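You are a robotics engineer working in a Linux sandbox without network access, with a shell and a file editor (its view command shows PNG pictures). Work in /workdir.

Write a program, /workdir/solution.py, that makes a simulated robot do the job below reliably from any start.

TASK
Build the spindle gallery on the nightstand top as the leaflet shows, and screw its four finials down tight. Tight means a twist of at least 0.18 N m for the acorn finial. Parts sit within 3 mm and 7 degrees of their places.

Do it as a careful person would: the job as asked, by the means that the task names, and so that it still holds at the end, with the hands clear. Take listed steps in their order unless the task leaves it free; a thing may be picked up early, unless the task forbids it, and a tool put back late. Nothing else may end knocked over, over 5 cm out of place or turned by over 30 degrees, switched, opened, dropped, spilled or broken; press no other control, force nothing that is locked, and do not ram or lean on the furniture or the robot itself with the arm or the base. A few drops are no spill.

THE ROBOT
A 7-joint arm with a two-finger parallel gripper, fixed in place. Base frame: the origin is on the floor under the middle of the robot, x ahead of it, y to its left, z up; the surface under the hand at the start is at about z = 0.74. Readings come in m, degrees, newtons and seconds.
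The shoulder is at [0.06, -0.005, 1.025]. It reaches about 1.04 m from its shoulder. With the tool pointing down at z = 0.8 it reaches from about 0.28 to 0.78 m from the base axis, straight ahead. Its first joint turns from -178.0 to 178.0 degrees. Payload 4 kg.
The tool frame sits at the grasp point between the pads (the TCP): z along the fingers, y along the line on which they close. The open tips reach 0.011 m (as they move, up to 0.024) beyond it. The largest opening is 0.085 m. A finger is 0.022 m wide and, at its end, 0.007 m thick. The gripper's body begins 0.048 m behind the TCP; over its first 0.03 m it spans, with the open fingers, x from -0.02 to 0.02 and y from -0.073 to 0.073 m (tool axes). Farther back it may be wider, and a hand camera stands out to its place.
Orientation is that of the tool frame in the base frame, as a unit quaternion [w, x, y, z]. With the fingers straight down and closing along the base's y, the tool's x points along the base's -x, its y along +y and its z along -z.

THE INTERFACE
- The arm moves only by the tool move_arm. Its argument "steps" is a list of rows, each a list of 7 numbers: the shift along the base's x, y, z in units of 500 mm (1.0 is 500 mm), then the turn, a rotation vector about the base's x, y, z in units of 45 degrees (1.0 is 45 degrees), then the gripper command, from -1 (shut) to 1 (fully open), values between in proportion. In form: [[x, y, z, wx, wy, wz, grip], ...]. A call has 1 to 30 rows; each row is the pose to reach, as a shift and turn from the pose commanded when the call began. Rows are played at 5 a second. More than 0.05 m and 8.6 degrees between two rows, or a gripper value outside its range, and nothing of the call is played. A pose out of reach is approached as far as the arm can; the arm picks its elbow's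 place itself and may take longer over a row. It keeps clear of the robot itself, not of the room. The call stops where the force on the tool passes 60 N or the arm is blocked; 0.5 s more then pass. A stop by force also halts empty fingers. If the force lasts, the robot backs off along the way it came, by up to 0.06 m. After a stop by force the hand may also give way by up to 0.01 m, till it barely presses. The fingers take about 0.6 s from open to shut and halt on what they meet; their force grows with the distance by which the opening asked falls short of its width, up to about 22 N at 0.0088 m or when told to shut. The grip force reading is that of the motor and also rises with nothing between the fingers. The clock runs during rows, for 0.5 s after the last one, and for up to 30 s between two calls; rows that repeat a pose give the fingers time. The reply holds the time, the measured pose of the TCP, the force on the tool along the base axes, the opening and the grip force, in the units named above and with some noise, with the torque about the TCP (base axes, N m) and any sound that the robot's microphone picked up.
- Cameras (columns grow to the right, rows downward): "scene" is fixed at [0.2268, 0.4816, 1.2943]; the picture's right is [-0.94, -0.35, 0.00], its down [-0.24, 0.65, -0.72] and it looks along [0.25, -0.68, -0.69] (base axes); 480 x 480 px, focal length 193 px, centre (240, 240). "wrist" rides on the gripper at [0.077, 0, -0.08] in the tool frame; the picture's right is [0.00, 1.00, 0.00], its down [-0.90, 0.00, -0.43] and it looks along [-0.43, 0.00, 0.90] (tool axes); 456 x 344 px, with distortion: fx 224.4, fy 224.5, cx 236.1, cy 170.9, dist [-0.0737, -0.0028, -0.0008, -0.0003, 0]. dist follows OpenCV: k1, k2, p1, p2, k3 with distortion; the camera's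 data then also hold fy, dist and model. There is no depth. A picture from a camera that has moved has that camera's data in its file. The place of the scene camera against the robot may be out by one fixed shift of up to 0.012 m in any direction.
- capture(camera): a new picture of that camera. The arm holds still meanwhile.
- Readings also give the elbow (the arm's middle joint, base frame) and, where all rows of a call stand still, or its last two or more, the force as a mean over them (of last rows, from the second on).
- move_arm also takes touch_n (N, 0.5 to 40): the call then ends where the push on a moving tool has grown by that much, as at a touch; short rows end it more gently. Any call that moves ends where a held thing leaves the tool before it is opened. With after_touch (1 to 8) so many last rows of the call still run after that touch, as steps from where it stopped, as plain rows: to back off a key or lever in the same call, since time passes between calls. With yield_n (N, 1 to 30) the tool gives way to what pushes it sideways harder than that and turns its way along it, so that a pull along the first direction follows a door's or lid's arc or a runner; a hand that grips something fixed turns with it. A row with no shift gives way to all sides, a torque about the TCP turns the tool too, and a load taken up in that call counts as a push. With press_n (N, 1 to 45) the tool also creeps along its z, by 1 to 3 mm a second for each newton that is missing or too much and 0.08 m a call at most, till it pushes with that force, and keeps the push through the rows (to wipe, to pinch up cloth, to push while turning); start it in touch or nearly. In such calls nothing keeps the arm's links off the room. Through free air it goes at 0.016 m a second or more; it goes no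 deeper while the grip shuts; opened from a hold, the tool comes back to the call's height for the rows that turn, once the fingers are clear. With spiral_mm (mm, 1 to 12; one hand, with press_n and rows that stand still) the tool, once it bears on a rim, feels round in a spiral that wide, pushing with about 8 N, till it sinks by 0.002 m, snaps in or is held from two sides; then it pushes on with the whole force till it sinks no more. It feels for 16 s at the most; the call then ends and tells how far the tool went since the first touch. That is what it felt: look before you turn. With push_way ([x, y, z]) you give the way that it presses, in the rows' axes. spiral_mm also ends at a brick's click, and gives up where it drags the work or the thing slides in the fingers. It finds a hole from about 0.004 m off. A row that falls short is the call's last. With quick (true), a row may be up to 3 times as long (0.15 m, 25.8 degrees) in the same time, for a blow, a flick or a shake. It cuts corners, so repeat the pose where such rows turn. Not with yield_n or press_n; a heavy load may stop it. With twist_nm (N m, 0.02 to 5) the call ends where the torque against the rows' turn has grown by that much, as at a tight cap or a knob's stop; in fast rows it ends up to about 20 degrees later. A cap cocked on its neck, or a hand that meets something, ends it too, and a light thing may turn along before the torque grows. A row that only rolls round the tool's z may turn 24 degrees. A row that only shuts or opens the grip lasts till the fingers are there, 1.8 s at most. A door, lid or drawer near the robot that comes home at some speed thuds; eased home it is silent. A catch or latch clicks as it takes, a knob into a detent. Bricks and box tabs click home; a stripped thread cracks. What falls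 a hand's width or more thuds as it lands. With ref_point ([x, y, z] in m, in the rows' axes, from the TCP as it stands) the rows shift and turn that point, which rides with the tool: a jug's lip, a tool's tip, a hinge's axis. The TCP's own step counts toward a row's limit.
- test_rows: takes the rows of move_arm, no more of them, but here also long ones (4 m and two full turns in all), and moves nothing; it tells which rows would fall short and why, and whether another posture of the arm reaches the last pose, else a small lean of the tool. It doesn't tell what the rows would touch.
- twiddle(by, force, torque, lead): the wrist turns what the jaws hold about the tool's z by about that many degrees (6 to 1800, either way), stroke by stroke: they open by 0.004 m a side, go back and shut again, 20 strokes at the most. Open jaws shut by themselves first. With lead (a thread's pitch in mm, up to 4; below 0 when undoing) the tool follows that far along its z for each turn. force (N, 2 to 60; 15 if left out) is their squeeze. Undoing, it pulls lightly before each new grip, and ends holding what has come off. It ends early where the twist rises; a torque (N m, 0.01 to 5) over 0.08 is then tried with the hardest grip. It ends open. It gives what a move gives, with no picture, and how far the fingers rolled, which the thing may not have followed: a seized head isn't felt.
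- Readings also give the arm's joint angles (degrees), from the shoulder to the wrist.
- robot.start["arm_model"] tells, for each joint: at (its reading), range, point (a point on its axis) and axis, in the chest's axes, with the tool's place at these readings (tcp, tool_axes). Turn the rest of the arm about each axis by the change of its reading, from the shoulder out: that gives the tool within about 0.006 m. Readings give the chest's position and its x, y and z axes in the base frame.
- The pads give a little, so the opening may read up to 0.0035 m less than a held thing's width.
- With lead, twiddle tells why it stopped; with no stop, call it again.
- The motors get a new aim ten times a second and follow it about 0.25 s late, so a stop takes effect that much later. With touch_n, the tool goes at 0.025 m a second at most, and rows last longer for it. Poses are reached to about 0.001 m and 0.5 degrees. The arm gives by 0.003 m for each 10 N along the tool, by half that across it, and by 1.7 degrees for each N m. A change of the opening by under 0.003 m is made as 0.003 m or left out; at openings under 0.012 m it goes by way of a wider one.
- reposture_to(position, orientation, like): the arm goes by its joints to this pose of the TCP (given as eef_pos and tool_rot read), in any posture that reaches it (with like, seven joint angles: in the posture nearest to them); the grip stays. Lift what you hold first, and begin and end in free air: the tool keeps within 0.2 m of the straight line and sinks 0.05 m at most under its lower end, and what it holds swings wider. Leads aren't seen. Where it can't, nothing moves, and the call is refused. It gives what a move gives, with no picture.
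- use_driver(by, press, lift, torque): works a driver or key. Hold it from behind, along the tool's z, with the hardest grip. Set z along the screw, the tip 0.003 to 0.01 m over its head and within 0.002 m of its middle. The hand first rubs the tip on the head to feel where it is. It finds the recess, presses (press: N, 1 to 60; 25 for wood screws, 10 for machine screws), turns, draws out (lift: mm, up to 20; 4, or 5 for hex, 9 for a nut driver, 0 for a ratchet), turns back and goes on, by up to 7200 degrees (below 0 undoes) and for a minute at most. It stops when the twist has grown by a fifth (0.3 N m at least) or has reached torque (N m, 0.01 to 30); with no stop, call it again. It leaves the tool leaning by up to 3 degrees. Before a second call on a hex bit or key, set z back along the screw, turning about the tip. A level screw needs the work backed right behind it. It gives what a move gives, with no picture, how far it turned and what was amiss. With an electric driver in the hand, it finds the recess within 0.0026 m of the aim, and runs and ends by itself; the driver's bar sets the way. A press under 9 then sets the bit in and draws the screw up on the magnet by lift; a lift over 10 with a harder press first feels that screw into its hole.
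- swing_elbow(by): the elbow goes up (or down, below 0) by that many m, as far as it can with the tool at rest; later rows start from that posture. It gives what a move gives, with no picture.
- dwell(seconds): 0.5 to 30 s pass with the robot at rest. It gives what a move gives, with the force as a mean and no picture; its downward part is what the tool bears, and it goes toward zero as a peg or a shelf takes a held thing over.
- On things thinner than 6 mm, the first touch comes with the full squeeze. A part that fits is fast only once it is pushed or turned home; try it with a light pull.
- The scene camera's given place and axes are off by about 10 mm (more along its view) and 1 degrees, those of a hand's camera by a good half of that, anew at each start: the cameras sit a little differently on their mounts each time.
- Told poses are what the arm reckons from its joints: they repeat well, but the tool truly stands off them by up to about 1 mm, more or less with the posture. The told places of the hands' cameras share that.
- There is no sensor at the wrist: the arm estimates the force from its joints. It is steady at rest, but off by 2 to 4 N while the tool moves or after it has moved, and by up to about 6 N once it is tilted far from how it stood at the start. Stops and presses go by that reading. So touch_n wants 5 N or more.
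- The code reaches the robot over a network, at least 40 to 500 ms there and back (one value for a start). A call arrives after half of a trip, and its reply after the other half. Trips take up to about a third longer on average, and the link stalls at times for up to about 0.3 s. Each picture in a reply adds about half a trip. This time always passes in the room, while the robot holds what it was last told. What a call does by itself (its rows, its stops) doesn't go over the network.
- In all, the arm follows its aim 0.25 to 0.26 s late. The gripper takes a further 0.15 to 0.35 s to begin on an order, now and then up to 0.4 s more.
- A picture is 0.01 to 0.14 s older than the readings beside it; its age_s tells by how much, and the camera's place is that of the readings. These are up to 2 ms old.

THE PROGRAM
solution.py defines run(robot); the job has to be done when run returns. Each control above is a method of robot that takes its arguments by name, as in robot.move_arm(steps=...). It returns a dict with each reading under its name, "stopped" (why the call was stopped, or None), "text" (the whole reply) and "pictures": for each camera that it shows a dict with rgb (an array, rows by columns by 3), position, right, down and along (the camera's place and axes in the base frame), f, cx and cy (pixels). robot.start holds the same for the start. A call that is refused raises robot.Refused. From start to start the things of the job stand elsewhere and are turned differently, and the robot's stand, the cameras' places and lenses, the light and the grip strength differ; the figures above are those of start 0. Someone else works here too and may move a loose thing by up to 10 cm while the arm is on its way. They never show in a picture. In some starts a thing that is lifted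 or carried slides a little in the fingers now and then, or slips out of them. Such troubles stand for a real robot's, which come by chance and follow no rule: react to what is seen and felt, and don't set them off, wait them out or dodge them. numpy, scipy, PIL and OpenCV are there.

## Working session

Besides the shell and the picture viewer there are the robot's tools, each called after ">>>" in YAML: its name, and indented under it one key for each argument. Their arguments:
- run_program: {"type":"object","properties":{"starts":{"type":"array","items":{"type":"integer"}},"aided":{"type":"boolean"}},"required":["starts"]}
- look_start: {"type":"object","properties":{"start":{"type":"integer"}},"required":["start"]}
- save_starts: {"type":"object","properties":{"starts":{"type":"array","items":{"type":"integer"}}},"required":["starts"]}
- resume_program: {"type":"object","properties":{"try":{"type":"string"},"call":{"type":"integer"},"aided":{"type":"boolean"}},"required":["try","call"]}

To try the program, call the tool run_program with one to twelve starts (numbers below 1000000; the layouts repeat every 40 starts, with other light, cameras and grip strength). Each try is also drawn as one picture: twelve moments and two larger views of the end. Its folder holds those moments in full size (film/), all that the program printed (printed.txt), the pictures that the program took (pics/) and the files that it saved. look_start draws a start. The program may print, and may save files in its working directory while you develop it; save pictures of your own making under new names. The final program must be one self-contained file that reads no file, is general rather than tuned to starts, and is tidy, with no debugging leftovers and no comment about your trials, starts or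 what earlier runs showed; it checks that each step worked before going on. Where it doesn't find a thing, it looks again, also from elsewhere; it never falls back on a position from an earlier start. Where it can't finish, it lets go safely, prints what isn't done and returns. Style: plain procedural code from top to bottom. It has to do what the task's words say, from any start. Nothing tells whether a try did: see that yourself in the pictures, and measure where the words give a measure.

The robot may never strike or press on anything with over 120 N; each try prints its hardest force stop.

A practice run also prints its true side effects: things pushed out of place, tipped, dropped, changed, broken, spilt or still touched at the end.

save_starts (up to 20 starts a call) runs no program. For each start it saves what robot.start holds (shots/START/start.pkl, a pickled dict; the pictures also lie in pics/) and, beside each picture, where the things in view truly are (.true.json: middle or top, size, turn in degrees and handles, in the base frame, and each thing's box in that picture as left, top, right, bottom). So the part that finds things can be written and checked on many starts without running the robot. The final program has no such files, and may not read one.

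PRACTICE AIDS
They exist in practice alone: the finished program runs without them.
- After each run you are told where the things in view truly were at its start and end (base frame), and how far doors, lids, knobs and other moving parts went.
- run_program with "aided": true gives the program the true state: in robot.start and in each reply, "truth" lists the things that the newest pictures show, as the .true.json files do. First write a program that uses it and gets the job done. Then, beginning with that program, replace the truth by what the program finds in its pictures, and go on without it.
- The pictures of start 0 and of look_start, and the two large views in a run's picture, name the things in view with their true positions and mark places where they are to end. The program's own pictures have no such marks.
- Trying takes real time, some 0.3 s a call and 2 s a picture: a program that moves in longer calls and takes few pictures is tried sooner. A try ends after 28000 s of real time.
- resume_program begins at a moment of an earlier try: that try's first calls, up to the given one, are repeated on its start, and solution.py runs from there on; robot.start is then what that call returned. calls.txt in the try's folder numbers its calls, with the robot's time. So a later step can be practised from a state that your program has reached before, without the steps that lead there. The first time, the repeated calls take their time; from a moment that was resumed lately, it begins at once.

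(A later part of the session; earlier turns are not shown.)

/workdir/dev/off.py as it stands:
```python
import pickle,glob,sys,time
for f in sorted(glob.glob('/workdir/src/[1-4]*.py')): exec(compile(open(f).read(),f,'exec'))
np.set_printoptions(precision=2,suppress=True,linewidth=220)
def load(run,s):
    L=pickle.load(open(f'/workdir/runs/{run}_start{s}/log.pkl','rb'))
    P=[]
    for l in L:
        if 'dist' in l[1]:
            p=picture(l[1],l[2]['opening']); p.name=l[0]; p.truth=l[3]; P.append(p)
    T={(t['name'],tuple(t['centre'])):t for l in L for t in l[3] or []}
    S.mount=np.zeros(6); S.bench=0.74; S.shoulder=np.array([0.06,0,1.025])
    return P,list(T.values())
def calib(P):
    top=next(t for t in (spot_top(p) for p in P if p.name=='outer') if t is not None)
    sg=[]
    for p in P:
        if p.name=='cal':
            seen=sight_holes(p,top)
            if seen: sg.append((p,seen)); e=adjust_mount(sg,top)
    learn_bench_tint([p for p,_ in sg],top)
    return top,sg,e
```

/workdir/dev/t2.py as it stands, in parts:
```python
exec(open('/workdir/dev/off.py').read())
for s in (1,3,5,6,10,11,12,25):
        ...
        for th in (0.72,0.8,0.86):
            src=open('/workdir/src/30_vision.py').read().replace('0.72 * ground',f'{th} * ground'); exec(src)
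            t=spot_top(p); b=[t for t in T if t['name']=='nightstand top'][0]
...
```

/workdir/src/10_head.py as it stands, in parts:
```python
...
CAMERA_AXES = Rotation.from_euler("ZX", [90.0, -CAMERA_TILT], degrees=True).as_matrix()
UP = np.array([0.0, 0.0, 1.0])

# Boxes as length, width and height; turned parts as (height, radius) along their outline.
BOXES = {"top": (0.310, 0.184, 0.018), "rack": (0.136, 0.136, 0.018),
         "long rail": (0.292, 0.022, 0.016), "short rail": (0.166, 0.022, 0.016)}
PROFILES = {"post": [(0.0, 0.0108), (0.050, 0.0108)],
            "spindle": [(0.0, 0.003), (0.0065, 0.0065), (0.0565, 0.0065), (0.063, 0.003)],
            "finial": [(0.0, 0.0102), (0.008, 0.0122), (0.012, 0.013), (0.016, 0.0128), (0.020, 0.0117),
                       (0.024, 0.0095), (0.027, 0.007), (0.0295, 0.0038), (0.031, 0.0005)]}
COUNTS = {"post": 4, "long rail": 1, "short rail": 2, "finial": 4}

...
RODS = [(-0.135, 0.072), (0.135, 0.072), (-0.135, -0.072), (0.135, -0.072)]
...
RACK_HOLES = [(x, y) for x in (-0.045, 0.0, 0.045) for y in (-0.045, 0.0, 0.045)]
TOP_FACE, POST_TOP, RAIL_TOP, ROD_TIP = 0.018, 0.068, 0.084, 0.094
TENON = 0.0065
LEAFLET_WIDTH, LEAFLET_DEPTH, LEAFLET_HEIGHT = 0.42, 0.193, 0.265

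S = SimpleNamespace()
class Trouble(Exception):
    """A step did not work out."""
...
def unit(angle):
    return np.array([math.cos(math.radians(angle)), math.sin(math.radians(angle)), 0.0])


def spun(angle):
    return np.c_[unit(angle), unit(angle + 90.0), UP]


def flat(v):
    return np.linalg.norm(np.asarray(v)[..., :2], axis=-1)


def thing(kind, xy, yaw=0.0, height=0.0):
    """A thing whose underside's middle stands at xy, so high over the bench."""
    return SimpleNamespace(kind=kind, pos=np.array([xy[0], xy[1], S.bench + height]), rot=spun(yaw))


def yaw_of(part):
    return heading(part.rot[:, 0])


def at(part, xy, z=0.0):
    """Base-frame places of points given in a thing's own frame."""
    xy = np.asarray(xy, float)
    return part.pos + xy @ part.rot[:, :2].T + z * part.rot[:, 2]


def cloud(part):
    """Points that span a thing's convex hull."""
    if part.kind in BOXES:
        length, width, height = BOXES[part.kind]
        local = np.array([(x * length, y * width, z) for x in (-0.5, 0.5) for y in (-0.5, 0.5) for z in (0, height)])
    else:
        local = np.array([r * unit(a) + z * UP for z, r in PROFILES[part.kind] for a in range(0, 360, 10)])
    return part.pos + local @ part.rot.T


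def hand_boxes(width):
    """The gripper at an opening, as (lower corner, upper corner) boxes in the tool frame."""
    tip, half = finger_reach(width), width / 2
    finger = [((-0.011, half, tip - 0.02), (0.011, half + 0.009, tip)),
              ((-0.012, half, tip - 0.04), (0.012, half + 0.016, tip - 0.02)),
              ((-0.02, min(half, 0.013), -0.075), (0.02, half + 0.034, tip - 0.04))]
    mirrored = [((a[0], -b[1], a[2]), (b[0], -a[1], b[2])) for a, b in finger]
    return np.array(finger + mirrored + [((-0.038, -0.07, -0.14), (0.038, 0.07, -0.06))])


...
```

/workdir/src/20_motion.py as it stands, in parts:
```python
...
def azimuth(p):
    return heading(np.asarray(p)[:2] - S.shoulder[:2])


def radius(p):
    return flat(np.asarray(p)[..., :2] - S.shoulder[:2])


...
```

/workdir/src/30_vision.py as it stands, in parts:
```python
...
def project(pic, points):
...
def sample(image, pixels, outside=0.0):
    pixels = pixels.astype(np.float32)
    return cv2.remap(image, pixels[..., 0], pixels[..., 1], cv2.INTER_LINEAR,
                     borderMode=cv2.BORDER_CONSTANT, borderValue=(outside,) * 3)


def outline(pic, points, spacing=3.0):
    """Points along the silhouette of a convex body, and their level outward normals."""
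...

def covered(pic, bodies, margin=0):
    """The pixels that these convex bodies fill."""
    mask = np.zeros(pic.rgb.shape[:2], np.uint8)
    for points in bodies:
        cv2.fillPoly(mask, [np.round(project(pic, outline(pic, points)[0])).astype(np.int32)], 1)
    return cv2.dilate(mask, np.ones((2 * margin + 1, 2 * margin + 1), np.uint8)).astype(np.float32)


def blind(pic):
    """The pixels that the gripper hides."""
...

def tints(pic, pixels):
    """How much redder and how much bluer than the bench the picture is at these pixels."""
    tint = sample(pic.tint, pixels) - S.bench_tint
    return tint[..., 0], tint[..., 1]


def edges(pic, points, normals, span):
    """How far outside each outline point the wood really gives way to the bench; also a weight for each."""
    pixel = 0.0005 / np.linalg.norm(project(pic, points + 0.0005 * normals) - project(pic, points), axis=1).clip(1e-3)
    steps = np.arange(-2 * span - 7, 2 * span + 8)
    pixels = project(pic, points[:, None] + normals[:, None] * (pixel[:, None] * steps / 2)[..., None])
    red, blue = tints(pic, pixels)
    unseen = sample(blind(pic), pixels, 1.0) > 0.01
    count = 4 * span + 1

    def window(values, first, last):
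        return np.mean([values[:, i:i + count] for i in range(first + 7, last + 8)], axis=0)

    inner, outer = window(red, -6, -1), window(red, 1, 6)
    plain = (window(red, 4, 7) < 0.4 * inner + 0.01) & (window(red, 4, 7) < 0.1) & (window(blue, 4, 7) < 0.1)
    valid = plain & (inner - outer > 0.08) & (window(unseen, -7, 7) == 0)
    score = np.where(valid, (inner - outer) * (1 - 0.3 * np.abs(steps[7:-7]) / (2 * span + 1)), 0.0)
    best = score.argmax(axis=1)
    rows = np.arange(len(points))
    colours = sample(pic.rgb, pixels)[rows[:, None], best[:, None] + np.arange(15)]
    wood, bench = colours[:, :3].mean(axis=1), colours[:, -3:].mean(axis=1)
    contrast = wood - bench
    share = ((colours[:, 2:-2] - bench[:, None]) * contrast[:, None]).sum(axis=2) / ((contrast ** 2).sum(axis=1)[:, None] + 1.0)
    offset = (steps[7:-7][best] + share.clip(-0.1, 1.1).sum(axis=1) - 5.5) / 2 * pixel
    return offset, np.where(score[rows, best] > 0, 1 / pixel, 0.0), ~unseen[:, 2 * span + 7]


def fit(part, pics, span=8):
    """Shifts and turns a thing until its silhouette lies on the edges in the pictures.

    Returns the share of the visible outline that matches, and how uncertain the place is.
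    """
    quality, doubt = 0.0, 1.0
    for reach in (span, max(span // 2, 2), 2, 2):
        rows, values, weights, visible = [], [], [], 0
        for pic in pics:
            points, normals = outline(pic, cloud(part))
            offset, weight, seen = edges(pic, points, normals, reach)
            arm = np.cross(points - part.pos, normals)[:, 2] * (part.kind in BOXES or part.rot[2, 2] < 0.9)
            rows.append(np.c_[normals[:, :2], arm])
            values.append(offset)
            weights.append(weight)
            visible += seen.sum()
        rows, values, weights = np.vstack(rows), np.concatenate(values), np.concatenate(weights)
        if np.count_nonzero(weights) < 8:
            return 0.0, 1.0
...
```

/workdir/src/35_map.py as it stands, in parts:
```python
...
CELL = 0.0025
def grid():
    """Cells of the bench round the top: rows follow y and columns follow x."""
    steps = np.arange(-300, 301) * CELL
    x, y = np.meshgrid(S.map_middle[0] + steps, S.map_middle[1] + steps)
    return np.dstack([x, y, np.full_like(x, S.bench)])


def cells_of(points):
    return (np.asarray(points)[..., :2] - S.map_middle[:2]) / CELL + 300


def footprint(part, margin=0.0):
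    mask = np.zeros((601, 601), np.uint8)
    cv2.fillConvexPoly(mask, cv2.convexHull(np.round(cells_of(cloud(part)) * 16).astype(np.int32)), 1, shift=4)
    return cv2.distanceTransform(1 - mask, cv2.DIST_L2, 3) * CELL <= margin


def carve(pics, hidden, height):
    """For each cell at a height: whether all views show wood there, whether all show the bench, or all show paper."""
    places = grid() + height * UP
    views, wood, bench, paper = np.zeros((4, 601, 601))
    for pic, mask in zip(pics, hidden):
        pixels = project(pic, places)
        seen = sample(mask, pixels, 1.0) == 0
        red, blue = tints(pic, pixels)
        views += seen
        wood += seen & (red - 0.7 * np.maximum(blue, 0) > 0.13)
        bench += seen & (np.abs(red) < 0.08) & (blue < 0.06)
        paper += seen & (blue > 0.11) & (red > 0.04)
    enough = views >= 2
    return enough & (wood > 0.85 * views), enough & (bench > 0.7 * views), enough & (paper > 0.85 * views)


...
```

View /workdir/dev/o.png

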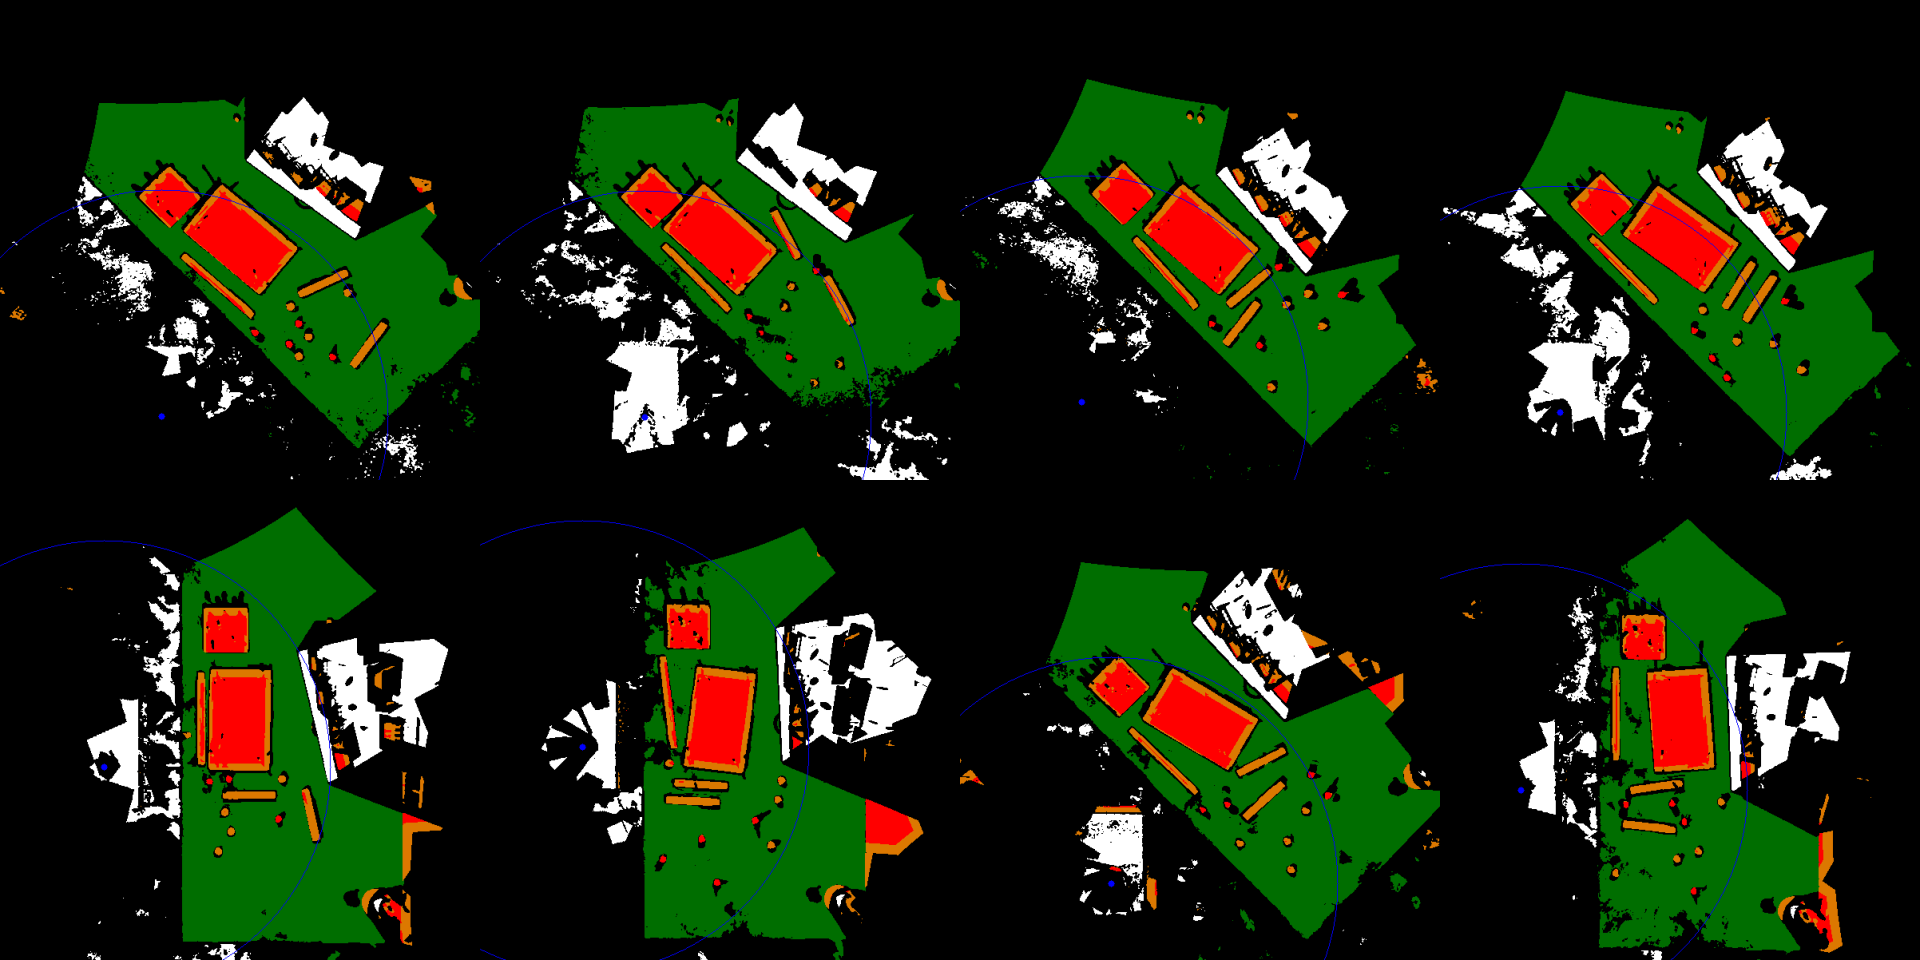

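```bash
cd /workdir && python3 - <<'E'
import re
h=open('src/10_head.py').read()
h=h.replace('''LEAFLET_WIDTH, LEAFLET_DEPTH, LEAFLET_HEIGHT = 0.42, 0.193, 0.265
''','')
h=h.replace('''BOXES = {"top": (0.310, 0.184, 0.018), "rack": (0.136, 0.136, 0.018),''','''BOXES = {"top": (0.310, 0.184, 0.018), "rack": (0.136, 0.136, 0.018), "leaflet": (0.42, 0.193, 0.265),''')
a=h.index('def cloud(part):'); b=h.index('def hand_boxes')
h=h[:a]+'''def carried(part, pos, rot):
    """A thing given in a frame, as it stands when that frame has this place and these axes."""
    return SimpleNamespace(kind=part.kind, pos=pos + rot @ part.pos, rot=rot @ part.rot)


def relative(part, pos, rot):
    """The inverse of carried."""
    return carried(part, -rot.T @ pos, rot.T)


def cloud(part):
    """Points that span a thing's convex hull."""
    if part.kind in BOXES:
        length, width, height = BOXES[part.kind]
        local = np.array([(x * length, y * width, z) for x in (-0.5, 0.5) for y in (-0.5, 0.5) for z in (0, height)])
    else:
        local = np.array([r * unit(a) + z * UP for z, r in PROFILES[part.kind] for a in range(0, 360, 10)])
    return part.pos + local @ part.rot.T


def skin(part):
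    """Points all over what a hand from above can meet of a thing. The leaflet stands like a roof."""
    if part.kind not in BOXES:
        return cloud(part)
    length, width, height = BOXES[part.kind]
    x, y = np.meshgrid(*[np.linspace(-size / 2, size / 2, int(size / 0.005) + 2) for size in (length, width)])
    z = height * (1 - 2 * np.abs(y) / width) if part.kind == "leaflet" else np.full_like(x, height)
    local = np.c_[x.ravel(), y.ravel(), z.ravel()]
    if part.kind == "top":
        local = np.vstack([local, [(*rod, z) for rod in RODS for z in np.linspace(TOP_FACE, ROD_TIP, 12)]])
    return part.pos + local @ part.rot.T


def gap(points, boxes):
    """The least distance from the points to any of the boxes; below zero inside one."""
    beyond = np.maximum(boxes[:, None, 0] - points, points - boxes[:, None, 1])
    return (np.linalg.norm(np.maximum(beyond, 0), axis=2) + np.minimum(beyond.max(axis=2), 0)).min(initial=1.0)


def room(p, rot, width, points, held=None):
    """How far the hand at a pose, with what it holds, stays from these points."""
    boxes = [*hand_boxes(width), *WRIST_BOXES] + ([(cloud(held).min(axis=0), cloud(held).max(axis=0))] if held else [])
    return gap((points[flat(points - p) < 0.24] - p) @ rot, np.array(boxes))


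'''+h[b:]
h=h.replace('''UP = np.array''','''WRIST_BOXES = [((0.035, -0.046, -0.13), (0.1, 0.046, -0.068)), ((-0.048, -0.048, -0.36), (0.048, 0.048, -0.12))]
UP = np.array''')
h=h.replace("half + 0.009, tip)","half + 0.008, tip)")
open('src/10_head.py','w').write(h)

v=open('src/30_vision.py').read()
v=v.replace('''def tints(pic, pixels):''','''def known(but=None):
    """All things whose places are known."""
    built = [carried(part, S.top.pos, S.top.rot) for part in S.built]
    return [part for part in [S.top, S.rack, S.leaflet, *S.loose, *built] if part and part is not but]


def hidden(pic, but=None):
    """The pixels filled by the gripper, by what it holds and by all things but one."""
    things = [part for part in known(but) if part.kind != "leaflet"]
    things += [carried(S.held, pic.tool_pos, pic.tool_rot)] if S.held and but is not S.held else []
    return np.maximum(blind(pic), covered(pic, [cloud(part) for part in things]))


def tints(pic, pixels):''')
v=v.replace("def edges(pic, points, normals, span):","def edges(pic, mask, points, normals, span):")
v=v.replace("unseen = sample(blind(pic), pixels, 1.0) > 0.01","unseen = sample(mask, pixels, 1.0) > 0.01")
v=v.replace('''    quality, doubt = 0.0, 1.0
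    for reach''','''    masks = [hidden(pic, part) for pic in pics]
    for reach''')
v=v.replace('''        for pic in pics:
            points, normals = outline(pic, cloud(part))
            offset, weight, seen = edges(pic, points, normals, reach)''','''        for pic, mask in zip(pics, masks):
            points, normals = outline(pic, cloud(part))
            offset, weight, seen = edges(pic, mask, points, normals, reach)''')
v=v.replace("~unseen[:, 2 * span + 7]","~unseen[:, 2 * span:2 * span + 15].any(axis=1)")
v=v.replace("def covered(pic, bodies, margin=0):","def covered(pic, bodies):").replace("return cv2.dilate(mask, np.ones((2 * margin + 1, 2 * margin + 1), np.uint8)).astype(np.float32)\n\n\ndef blind","return mask.astype(np.float32)\n\n\ndef blind")
open('src/30_vision.py','w').write(v)

m=open('src/35_map.py').read()
a=m.index('def carve(')
m=m[:a]+'''def carve(pics, height):
    """For each cell at a height: whether all views show wood there, whether they show the bench, or paper."""
    places = grid() + height * UP
    views, wood, bench, paper = np.zeros((4, 601, 601))
    for pic in pics:
        pixels = project(pic, places)
        seen = sample(blind(pic), pixels, 1.0) == 0
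        red, blue = tints(pic, pixels)
        views += seen
        wood += seen & (red - 0.7 * np.maximum(blue, 0) > 0.13)
        bench += seen & (np.abs(red) < 0.08) & (blue < 0.06)
        paper += seen & (blue > 0.11) & (red > 0.04)
    enough = views >= 2
    return enough & (wood > 0.85 * views), enough & (bench > 0.7 * views), enough & (paper > 0.85 * views)


def best_match(values, bands, allowed, yaws):
    """The score, place and yaw at which a pattern best fits a map. Each band is a weight and its half length and y limits."""
    half = int(max(band[1] for band in bands) / CELL * 1.5) + 2
    y, x = np.mgrid[-half:half + 1, -half:half + 1] * CELL
    best = (-1.0, S.map_middle, 0.0)
    for yaw in yaws:
        along, across = x * unit(yaw)[0] + y * unit(yaw)[1], y * unit(yaw)[0] - x * unit(yaw)[1]
        kernel, taken = np.zeros(x.shape, np.float32), np.zeros(x.shape, bool)
        for weight, length, low, high in bands:
            band = (np.abs(along) <= length) & (across >= low) & (across <= high) & ~taken
            kernel, taken = kernel + np.float32(weight / band.sum()) * band, taken | band
        score = np.where(allowed, cv2.filter2D(values.astype(np.float32), -1, kernel), -1)
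        row, col = np.unravel_index(score.argmax(), score.shape)
        if score[row, col] > best[0]:
            best = (score[row, col], S.map_middle[:2] + (np.array([col, row]) - 300) * CELL, yaw)
    return best


def find_box(kind, wood, allowed, yaws):
    length, width, _ = BOXES[kind]
    bands = [(1.0, length / 2, -width / 2, width / 2), (-0.6, length / 2 + 0.01, -width / 2 - 0.01, width / 2 + 0.01)]
    score, xy, yaw = best_match(wood, bands, allowed, yaws)
    return thing(kind, xy, yaw) if score > 0.55 else None


def find_leaflet(paper, bench):
    length, depth, _ = BOXES["leaflet"]
    bands = [(0.5, length / 2, 0.0, 0.025), (-0.5, length / 2 + 0.02, -0.015, 0.015)]
    allowed = (flat(grid() - S.top.pos) < 0.55) & S.surface
    score, xy, yaw = best_match(paper * 1.0 - bench, bands, allowed, azimuth(S.top.pos) - 90 + np.arange(-70, 71, 2))
    log("leaflet", score)
    return thing("leaflet", xy + depth / 2 * unit(yaw + 90)[:2], yaw) if score > 0.5 else None


def bench_surface(bench):
    """The cells of the bench: the hull of the plain patches that reach up to the top."""
    plain = cv2.morphologyEx(bench.astype(np.uint8), cv2.MORPH_OPEN, np.ones((5, 5), np.uint8))
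    _, labels = cv2.connectedComponents(plain | footprint(S.top, 0.02))
    joined = np.argwhere((labels == labels[tuple(cells_of(S.top.pos).astype(int)[::-1])]) & (plain > 0))
    return cv2.fillConvexPoly(np.zeros_like(plain), cv2.convexHull(joined[:, ::-1].astype(np.int32)), 1) > 0


def missing(kind):
    return COUNTS[kind] - sum(part.kind == kind for part in S.loose + S.built)


def take_stock(pics):
    """Finds the top, the rack, the leaflet and the loose parts in the pictures of a survey."""
    wood, (_, bench, paper) = carve(pics, 0.008)[0], carve(pics, 0.0)
    S.loose = [part for part in S.loose if part.hole]
    if fit(S.top, pics, 4)[0] < 0.6:
        top = find_box("top", wood, flat(grid() - S.top.pos) < 0.16, yaw_of(S.top) + np.arange(-60, 61, 2))
        if top is None:
            raise Trouble("the nightstand top is not to be seen")
        S.top = top
        fit(S.top, pics, 4)
    S.surface = bench_surface(bench)
    S.leaflet = find_leaflet(paper, bench) or S.leaflet
    for part in known():
        wood &= S.surface & ~footprint(part, 0.004)
    if S.rack is None:
        S.rack = find_box("rack", wood, S.surface, range(0, 90, 3))
        if S.rack:
            fit(S.rack, pics, 4)
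            S.loose += [racked(hole) for hole in RACK_HOLES]
            wood &= ~footprint(S.rack, 0.004)
    for kind in ("long rail", "short rail"):
        for _ in range(missing(kind)):
            rail = find_box(kind, wood, S.surface, range(0, 180, 2))
            if rail and fit(rail, pics, 4)[0] > 0.4:
                log(kind, fit(rail, pics, 2))
                S.loose.append(rail)
                wood &= ~footprint(rail, 0.004)
    find_turned(pics, wood)


def racked(hole):
    part = thing("spindle", at(S.rack, hole), 0.0, TOP_FACE - TENON)
    part.hole = hole
    return part


def find_turned(pics, wood):
    """Tries each kind of turned part on each patch of wood, and keeps the best matches."""
    disc = cv2.getStructuringElement(cv2.MORPH_ELLIPSE, (9, 9)).astype(np.float32)
    fill = cv2.GaussianBlur(cv2.filter2D(wood.astype(np.float32), -1, disc / disc.sum()), (0, 0), 1.5)
    fill[radius(grid()) > 1.02] = 0
    matches = []
    for _ in range(16):
        row, col = np.unravel_index(fill.argmax(), fill.shape)
        if fill[row, col] < 0.3:
            break
        cv2.circle(fill, (int(col), int(row)), 8, 0, -1)
        xy = S.map_middle[:2] + (np.array([col, row]) - 300) * CELL
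        for part in (thing("post", xy), thing("finial", xy)):
            matches.append((fit(part, pics, 4)[0], part))
    for quality, part in sorted(matches, key=lambda match: -match[0]):
        log(part.kind, part.pos, quality)
        if quality > 0.45 and missing(part.kind) and all(flat(part.pos - other.pos) > 0.018 for other in S.loose):
            S.loose.append(part)
'''
open('src/35_map.py','w').write(m)
h=open('src/10_head.py').read()
h=h.replace("rot=spun(yaw))","rot=spun(yaw), hole=None)").replace('COUNTS = {"post": 4, ','COUNTS = {"post": 4, "spindle": 9, ')
open('src/10_head.py','w').write(h)
o=open('dev/off.py').read()
o=o.replace("S.mount=np.zeros(6);","S.top=S.rack=S.leaflet=S.held=None; S.loose,S.built=[],[]; S.upper,S.fore,S.hand,S.reach=0.4208,0.3145,0.3095,0.7273; S.mount=np.zeros(6);")
o+='''def log(*a): pass
'''
open('dev/off.py','w').write(o)
E
cat > dev/t3.py <<'E'
exec(open('/workdir/dev/off.py').read())
ims=[]
for s in (1,3,5,6,10,11,12,25):
    P,T=load('015',s); top,sg,e=calib(P); S.map_middle=top.pos; S.top=top
    pics=[p for p in P if p.name in('outer','inner')]
    LG=[]
    def log(*a): LG.append(a)
    t0=time.time(); take_stock(pics)
    print(s,'t %.1f'%(time.time()-t0),{k:missing(k) for k in COUNTS if missing(k)},' '.join('%s %.2f'%(a[0][0],np.ravel(a[-1])[0]) for a in LG))
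    err=[]
    for t in T:
        if t['name'] in('leaflet','nightstand top'): continue
        err.append(min(flat(p.pos-t['centre']) for p in S.loose)*1000)
    print('   ',np.round(err,1))
    w,b,pa=carve(pics,0.008); w0,b0,pa0=carve(pics,0.0)
    im=np.zeros((601,601,3),'u1'); im[S.surface]=(60,60,60); im[b0]=(0,110,0); im[pa0]=(255,255,255); im[w]=(0,120,220)
    for p in known():
        cv2.polylines(im,[cv2.convexHull(np.round(cells_of(cloud(p))).astype('i4'))],True,{'post':(0,0,255),'finial':(255,255,0)}.get(p.kind,(255,0,255)),1)
    ims.append(im[::-1][60:540,60:540])
cv2.imwrite('dev/o.png',np.vstack([np.hstack(ims[:4]),np.hstack(ims[4:])]))
E
python3 dev/t3.py
```

```text
1 t 8.2 {} l 0.85 l 0.83 s 0.94 s 0.98 p 0.94 p 0.92 p 0.90 f 0.84 p 0.82 f 0.80 f 0.80 f 0.74 f 0.74 f 0.65 f 0.63 f 0.62 p 0.51 p 0.46 f 0.46 p 0.44 p 0.37 p 0.35 f 0.33 f 0.30 f 0.28 p 0.27 p 0.25 f 0.14 p 0.13 p 0.00 f 0.00 p 0.00
    [0.9 0.7 0.2 0.4 2.  1.9 1.8 2.3 2.3 1.6 2.1 2.1 2.1 1.1 1. ]
3 t 8.1 {} l 0.83 l 0.66 s 0.88 s 0.83 f 0.89 p 0.84 f 0.80 p 0.77 p 0.76 f 0.75 f 0.74 p 0.65 f 0.63 f 0.62 f 0.55 f 0.54 f 0.51 p 0.50 p 0.47 p 0.43 p 0.43 p 0.38 p 0.33 f 0.33 f 0.29 p 0.22 f 0.19 p 0.11 p 0.00 f 0.00
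    [0.8 2.4 0.7 2.7 3.6 2.6 2.5 3.3 3.2 2.2 2.9 2.9 2.8 0.7 0.5]
5 t 8.0 {} l 0.78 l 0.79 s 0.88 s 0.82 p 0.99 p 0.87 p 0.82 f 0.81 f 0.80 f 0.79 f 0.77 p 0.75 f 0.73 f 0.62 f 0.60 f 0.59 f 0.53 p 0.49 p 0.45 p 0.44 f 0.39 p 0.37 p 0.33 p 0.26
    [2.2 0.2 1.8 1.  3.3 3.3 3.2 3.1 3.  3.  2.8 2.8 2.7 2.8 0.8]
6 t 7.8 {} l 0.83 l 0.74 s 0.87 s 0.87 p 0.95 p 0.91 p 0.85 p 0.80 f 0.74 f 0.69 f 0.67 f 0.66 f 0.65 f 0.61 f 0.60 f 0.57 p 0.51 f 0.40 p 0.37 p 0.35 f 0.33 p 0.30 p 0.26 p 0.26
    [1.6 2.4 2.  2.3 2.4 2.3 3.1 2.2 3.  2.9 2.9 2.8 2.6 1.2 1.6]
10 t 9.2 {'post': 2} l 0.85 l 0.63 s 0.92 s 1.00 f 1.00 f 0.99 p 0.98 p 0.95 f 0.90 f 0.88 f 0.67 f 0.65 p 0.62 p 0.49 p 0.49 p 0.47 f 0.26 f 0.24 p 0.21 f 0.17 p 0.15 p 0.11 p 0.00 f 0.00 p 0.00 f 0.00 p 0.00 f 0.00 p 0.00 f 0.00 p 0.00 f 0.00 p 0.00 f 0.00 p 0.00 f 0.00
    [ 2.1 67.8  2.6 62.2  1.2  1.1  1.1  1.2  1.2  1.2  1.3  1.3  1.3  2.8  1.9]
11 t 9.8 {} l 0.79 l 0.80 s 0.83 s 0.82 f 0.98 p 0.86 p 0.85 f 0.85 p 0.82 f 0.80 p 0.78 f 0.64 f 0.60 f 0.59 f 0.57 f 0.52 p 0.51 p 0.44 p 0.42 p 0.39 f 0.26 f 0.23 p 0.21 p 0.20 f 0.19 p 0.18 p 0.18 f 0.17 p 0.16 f 0.16 f 0.13 p 0.11 p 0.00 f 0.00 p 0.00 f 0.00
    [2.7 2.9 2.3 2.  0.9 0.9 0.8 0.9 0.8 0.8 0.9 0.8 0.8 2.3 1. ]
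12 t 7.9 {} l 0.79 l 0.57 s 0.77 s 0.73 p 0.78 f 0.71 f 0.70 p 0.64 p 0.61 f 0.60 p 0.60 f 0.58 f 0.52 f 0.52 f 0.48 p 0.43 f 0.42 p 0.42 p 0.39 p 0.35 p 0.35 f 0.35 p 0.32 f 0.29 p 0.26 f 0.24 p 0.24 f 0.23 f 0.21 p 0.17 p 0.00 f 0.00
    [3.5 1.  2.5 1.7 2.9 3.1 3.3 3.7 2.9 3.1 3.5 2.7 2.9 1.  1.5]
25 t 8.1 {} l 0.85 l 0.60 s 0.88 s 0.69 p 0.98 p 0.91 f 0.90 f 0.88 p 0.85 p 0.81 f 0.81 f 0.79 f 0.72 f 0.71 p 0.63 f 0.62 f 0.62 p 0.52 p 0.49 p 0.45 f 0.24 f 0.24 f 0.24 f 0.19 p 0.18 p 0.18 p 0.17 p 0.10 p 0.00 f 0.00 p 0.00 f 0.00 p 0.00 f 0.00
    [2.  0.2 1.6 3.1 2.3 2.3 2.4 2.4 2.4 2.5 2.5 2.5 2.6 3.1 1.5]
```

View /workdir/dev/o.png

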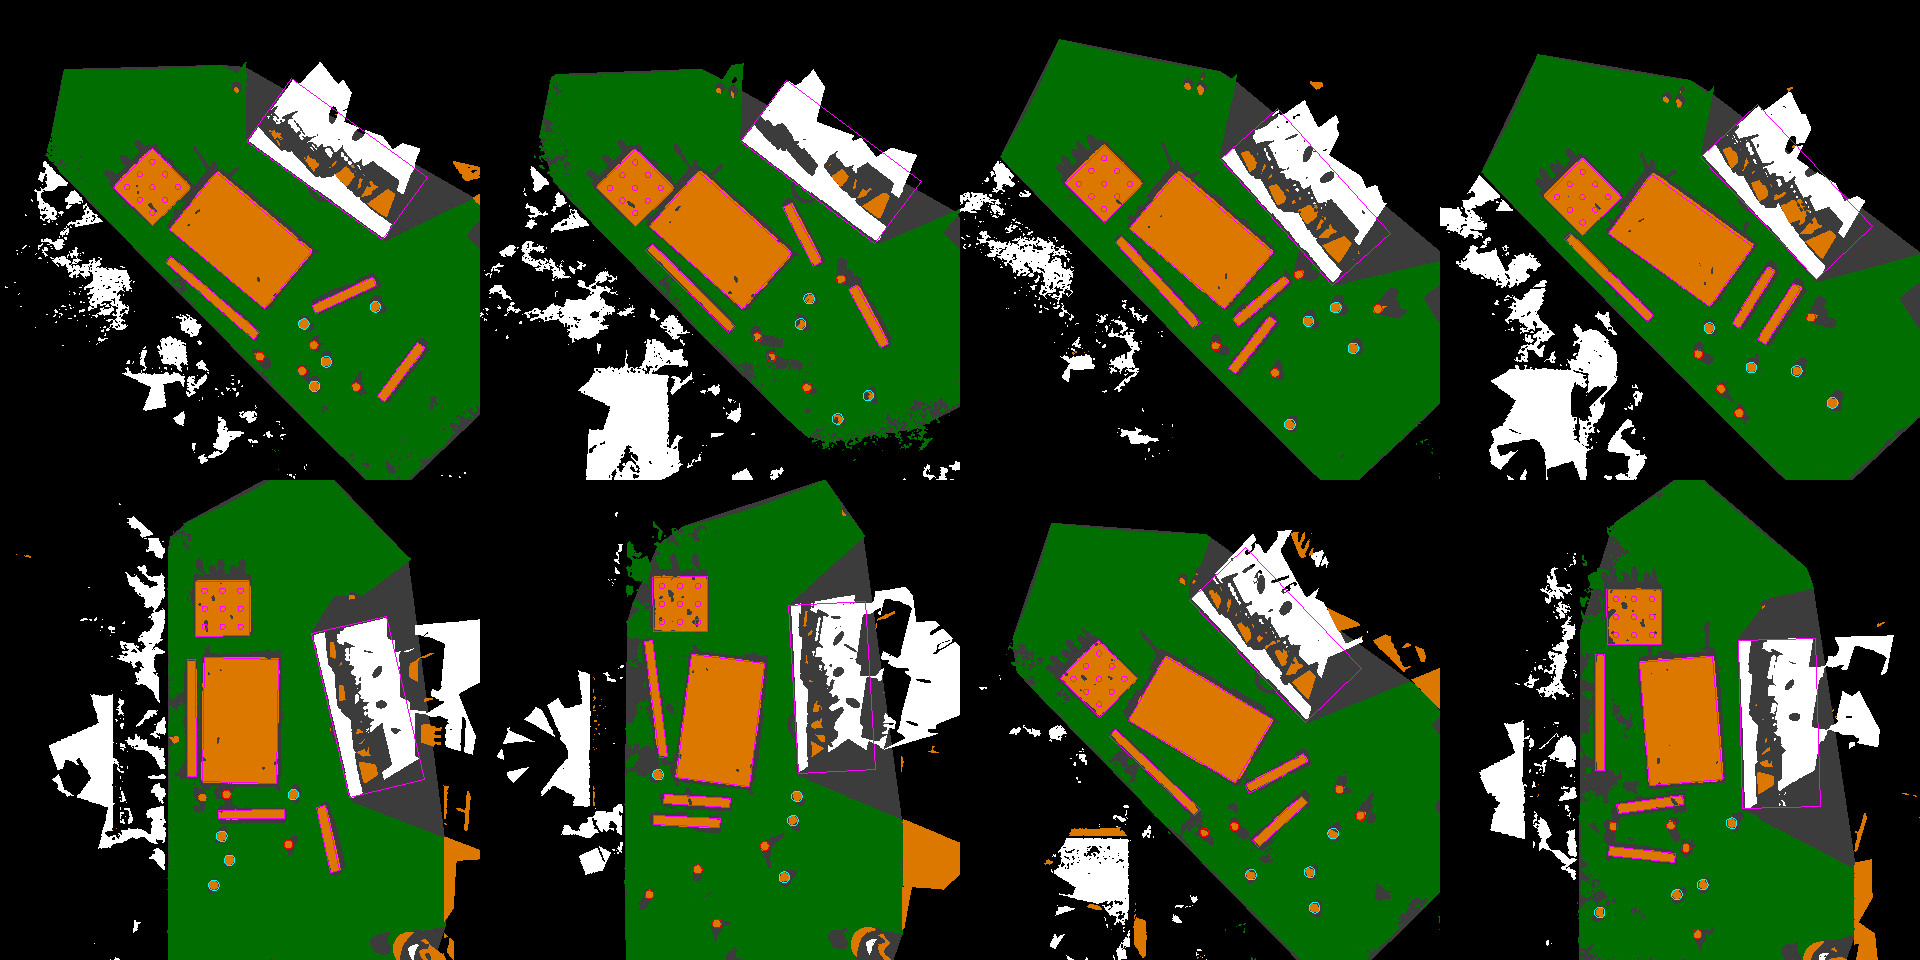

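```bash
cd /workdir && python3 - <<'E'
m=open('src/35_map.py').read()
a=m.index('def find_turned(')
m=m[:a]+'''def find_turned(pics, wood):
    """Tries each kind of turned part on each small patch of wood, and keeps the best matches."""
    spread = np.hypot(*np.mgrid[-10:11, -10:11])
    disc, ring = spread <= 4, (spread > 7) & (spread <= 10)
    fill = cv2.filter2D(wood.astype(np.float32), -1, (disc / disc.sum() - ring / ring.sum()).astype(np.float32))
    fill = cv2.GaussianBlur(fill, (0, 0), 1.5) * (radius(grid()) < 1.02)
    tall = cv2.blur(carve(pics, 0.043)[0].astype(np.float32), (5, 5))
    matches = []
    for _ in range(24):
        row, col = np.unravel_index(fill.argmax(), fill.shape)
        if fill[row, col] < 0.25:
            break
        cv2.circle(fill, (int(col), int(row)), 8, 0, -1)
        xy = S.map_middle[:2] + (np.array([col, row]) - 300) * CELL
        for part, share in ((thing("post", xy), tall[row, col]), (thing("finial", xy), 1 - tall[row, col])):
            matches.append((fit(part, pics, 4)[0] * (0.6 + 0.4 * share), part))
    for quality, part in sorted(matches, key=lambda match: -match[0]):
        log(part.kind, part.pos, quality)
        if quality > 0.35 and missing(part.kind) and all(flat(part.pos - other.pos) > 0.018 for other in S.loose):
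            S.loose.append(part)
'''
open('src/35_map.py','w').write(m)
E
cat > dev/t3.py <<'E'
exec(open('/workdir/dev/off.py').read())
for s in (1,3,5,6,10,11,12,25):
    P,T=load('015',s); top,sg,e=calib(P); S.map_middle=top.pos; S.top=top
    b=[t for t in T if t['name']=='nightstand top'][0]
    print(s,'mount',(S.mount[:3]*1000).round(1),np.degrees(S.mount[3:]).round(2),'top err',(top.pos-b['centre'])[:2]*1000,'bench',S.bench)
    p0=top.pos.copy()
    pics=[p for p in P if p.name in('outer','inner')]
    LG=[]
    def log(*a): LG.append(a)
    t0=time.time(); take_stock(pics)
    print('  ',{k:missing(k) for k in COUNTS if missing(k)},' '.join('%s%.2f'%(a[0][0],np.ravel(a[-1])[0]) for a in LG[:20]), (S.top.pos-p0)*1000)
    sp=np.mean([t['centre'] for t in T if t['name']=='turned spindle'],axis=0)
    print('   rack survey',(S.rack.pos-sp)[:2]*1000,end=' ')
    for p in P:
        if p.name=='rack': q=fit(S.rack,[p],8); print('close',(S.rack.pos-sp)[:2]*1000,q,yaw_of(S.rack),end=' ')
        if p.name=='corner post':
            t=min([t for t in T if t['name']=='corner post'],key=lambda t:flat(p.tool_pos-t['centre'])); a=min(S.loose,key=lambda a:flat(a.pos-t['centre']))
            q=fit(a,[p],8); d=dot(p,a.pos+0.05*UP,0.0033); print('post',(a.pos-t['centre'])[:2]*1000,q,None if d is None else (d-a.pos)[:2]*1000,end=' ')
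    print()
E
python3 dev/t3.py
```

```text
1 mount [-2.9  5.4 -4.5] [-0.18  0.05  0.07] top err [0.65 0.36] bench 0.7418142507749826
   {} l0.85 l0.83 s0.94 s0.98 p0.94 p0.92 p0.90 f0.84 p0.82 f0.80 f0.80 f0.74 f0.46 f0.44 f0.39 f0.38 f0.37 f0.33 p0.31 f0.28 [ 0.48 -0.07  0.  ]
   rack survey [1.35 1.45] close [0.65 0.09] (np.float64(1.0863309352517985), 0.00017301529149286614) 44.773445534695455 post [0.39 0.69] (np.float64(0.9487179487179487), 0.000291646097784013) [-0.2  0. ] 
3 mount [-0.   1.8 10.9] [-0.23 -0.01  0.35] top err [-0.21  0.58] bench 0.7401997747610475
   {} l0.83 l0.66 s0.88 s0.83 f0.89 p0.84 f0.80 p0.77 p0.76 f0.75 f0.74 p0.64 f0.54 f0.41 f0.38 f0.37 f0.35 f0.33 f0.31 p0.30 [0.73 0.84 0.  ]
   rack survey [0.65 2.8 ] close [-0.12  1.24] (np.float64(1.102189781021898), 0.00017090747139490863) 44.70441171127386 post [0.77 0.73] (np.float64(0.9761904761904762), 0.0002713370698755508) [-0.35 -0.16] 
5 mount [  4.9   4.5 -14.4] [-0.15 -0.24  0.31] top err [0.7  1.08] bench 0.7403330068604527
   {} l0.78 l0.79 s0.88 s0.82 p0.99 p0.87 p0.82 f0.80 f0.80 f0.78 f0.77 p0.75 f0.53 f0.44 f0.39 f0.37 f0.36 f0.35 p0.30 p0.27 [1.   0.35 0.  ]
   rack survey [2.23 2.02] close [0.86 0.78] (np.float64(1.049645390070922), 0.0001847827848380657) 44.682361518272735 post [0.16 0.17] (np.float64(1.0), 0.0003099434079635331) [-0.16 -0.11] 
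6 mount [ 5.6 -5.7  0.8] [-0.05 -0.05  0.65] top err [ 1.5  -0.45] bench 0.740385441895043
   {} l0.83 l0.74 s0.87 s0.87 p0.95 p0.91 p0.85 p0.80 f0.74 f0.69 f0.67 f0.65 f0.40 f0.40 f0.37 f0.36 f0.34 f0.33 p0.31 p0.22 [0.66 0.88 0.  ]
   rack survey [2.41 1.15] close [ 1.36 -0.6 ] (np.float64(1.0612244897959184), 0.00016294307546001787) 44.660185466209946 post [ 1.01 -1.13] (np.float64(1.0), 0.0002632257404560068) [-0.25 -0.08] 
10 mount [ 6.1 -3.7 -0.1] [-0.1  -0.3   0.04] top err [0.51 0.9 ] bench 0.7401787331378482
   {} l0.85 l0.63 s0.92 s1.00 f1.00 f0.99 p0.98 p0.95 p0.94 f0.90 f0.88 f0.63 p0.51 f0.42 f0.40 f0.39 p0.37 p0.29 p0.29 f0.29 [-0.43  0.33  0.  ]
   rack survey [-0.2   1.19] close [0.46 1.05] (np.float64(1.0268456375838926), 0.00016855212924635833) 0.20351758692638022 post [ 1.04 -0.24] (np.float64(1.0), 0.0003809074341426412) [-0.2   0.19] 
11 mount [3.1 0.7 9.9] [-0.74  0.27 -0.06] top err [0.9  0.19] bench 0.7401145112503232
   {} l0.79 l0.80 s0.83 s0.82 f0.90 p0.86 p0.85 f0.85 p0.82 f0.80 p0.78 f0.64 f0.36 f0.35 p0.35 f0.34 f0.31 p0.27 f0.26 p0.25 [0.06 0.67 0.  ]
   rack survey [-0.84 -0.12] close [ 0.65 -0.74] (np.float64(1.0608108108108107), 0.00015670615557878808) 0.3124224259320344 post [ 0.92 -0.02] (np.float64(0.9545454545454546), 0.00025226859123417695) [-0.38  0.13] 
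12 mount [-1.3 -6.9  5.7] [ 0.02 -0.16  0.74] top err [-0.63  1.83] bench 0.7404883173222914
   {} l0.79 l0.57 s0.77 s0.73 p0.78 f0.71 f0.70 p0.64 p0.61 p0.60 f0.58 f0.52 f0.36 f0.35 f0.31 f0.29 f0.29 p0.26 f0.25 p0.25 [-0.38  1.68  0.  ]
   rack survey [0.68 3.03] close [-0.3   1.11] (np.float64(1.0689655172413792), 0.00015791447924019066) 44.55517066803768 post [0.53 1.94] (np.float64(0.9565217391304348), 0.00024148099324520193) [-0.35 -0.15] 
25 mount [ 3.2 -1.  -1.9] [-0.45 -0.16 -0.64] top err [0.54 2.27] bench 0.7404602212556016
   {} l0.85 l0.60 s0.88 s0.69 p0.98 p0.91 f0.90 f0.88 p0.85 p0.81 f0.81 f0.79 f0.43 f0.43 p0.38 f0.37 f0.37 p0.31 p0.29 p0.27 [ 0.78 -1.01  0.  ]
   rack survey [0.83 2.28] close [0.11 1.76] (np.float64(0.9664429530201343), 0.00017661671951165224) -0.26807492330162497 post [0.81 1.65] (np.float64(1.0), 0.0003068509082562256) [-0.32  0.1 ] 
```

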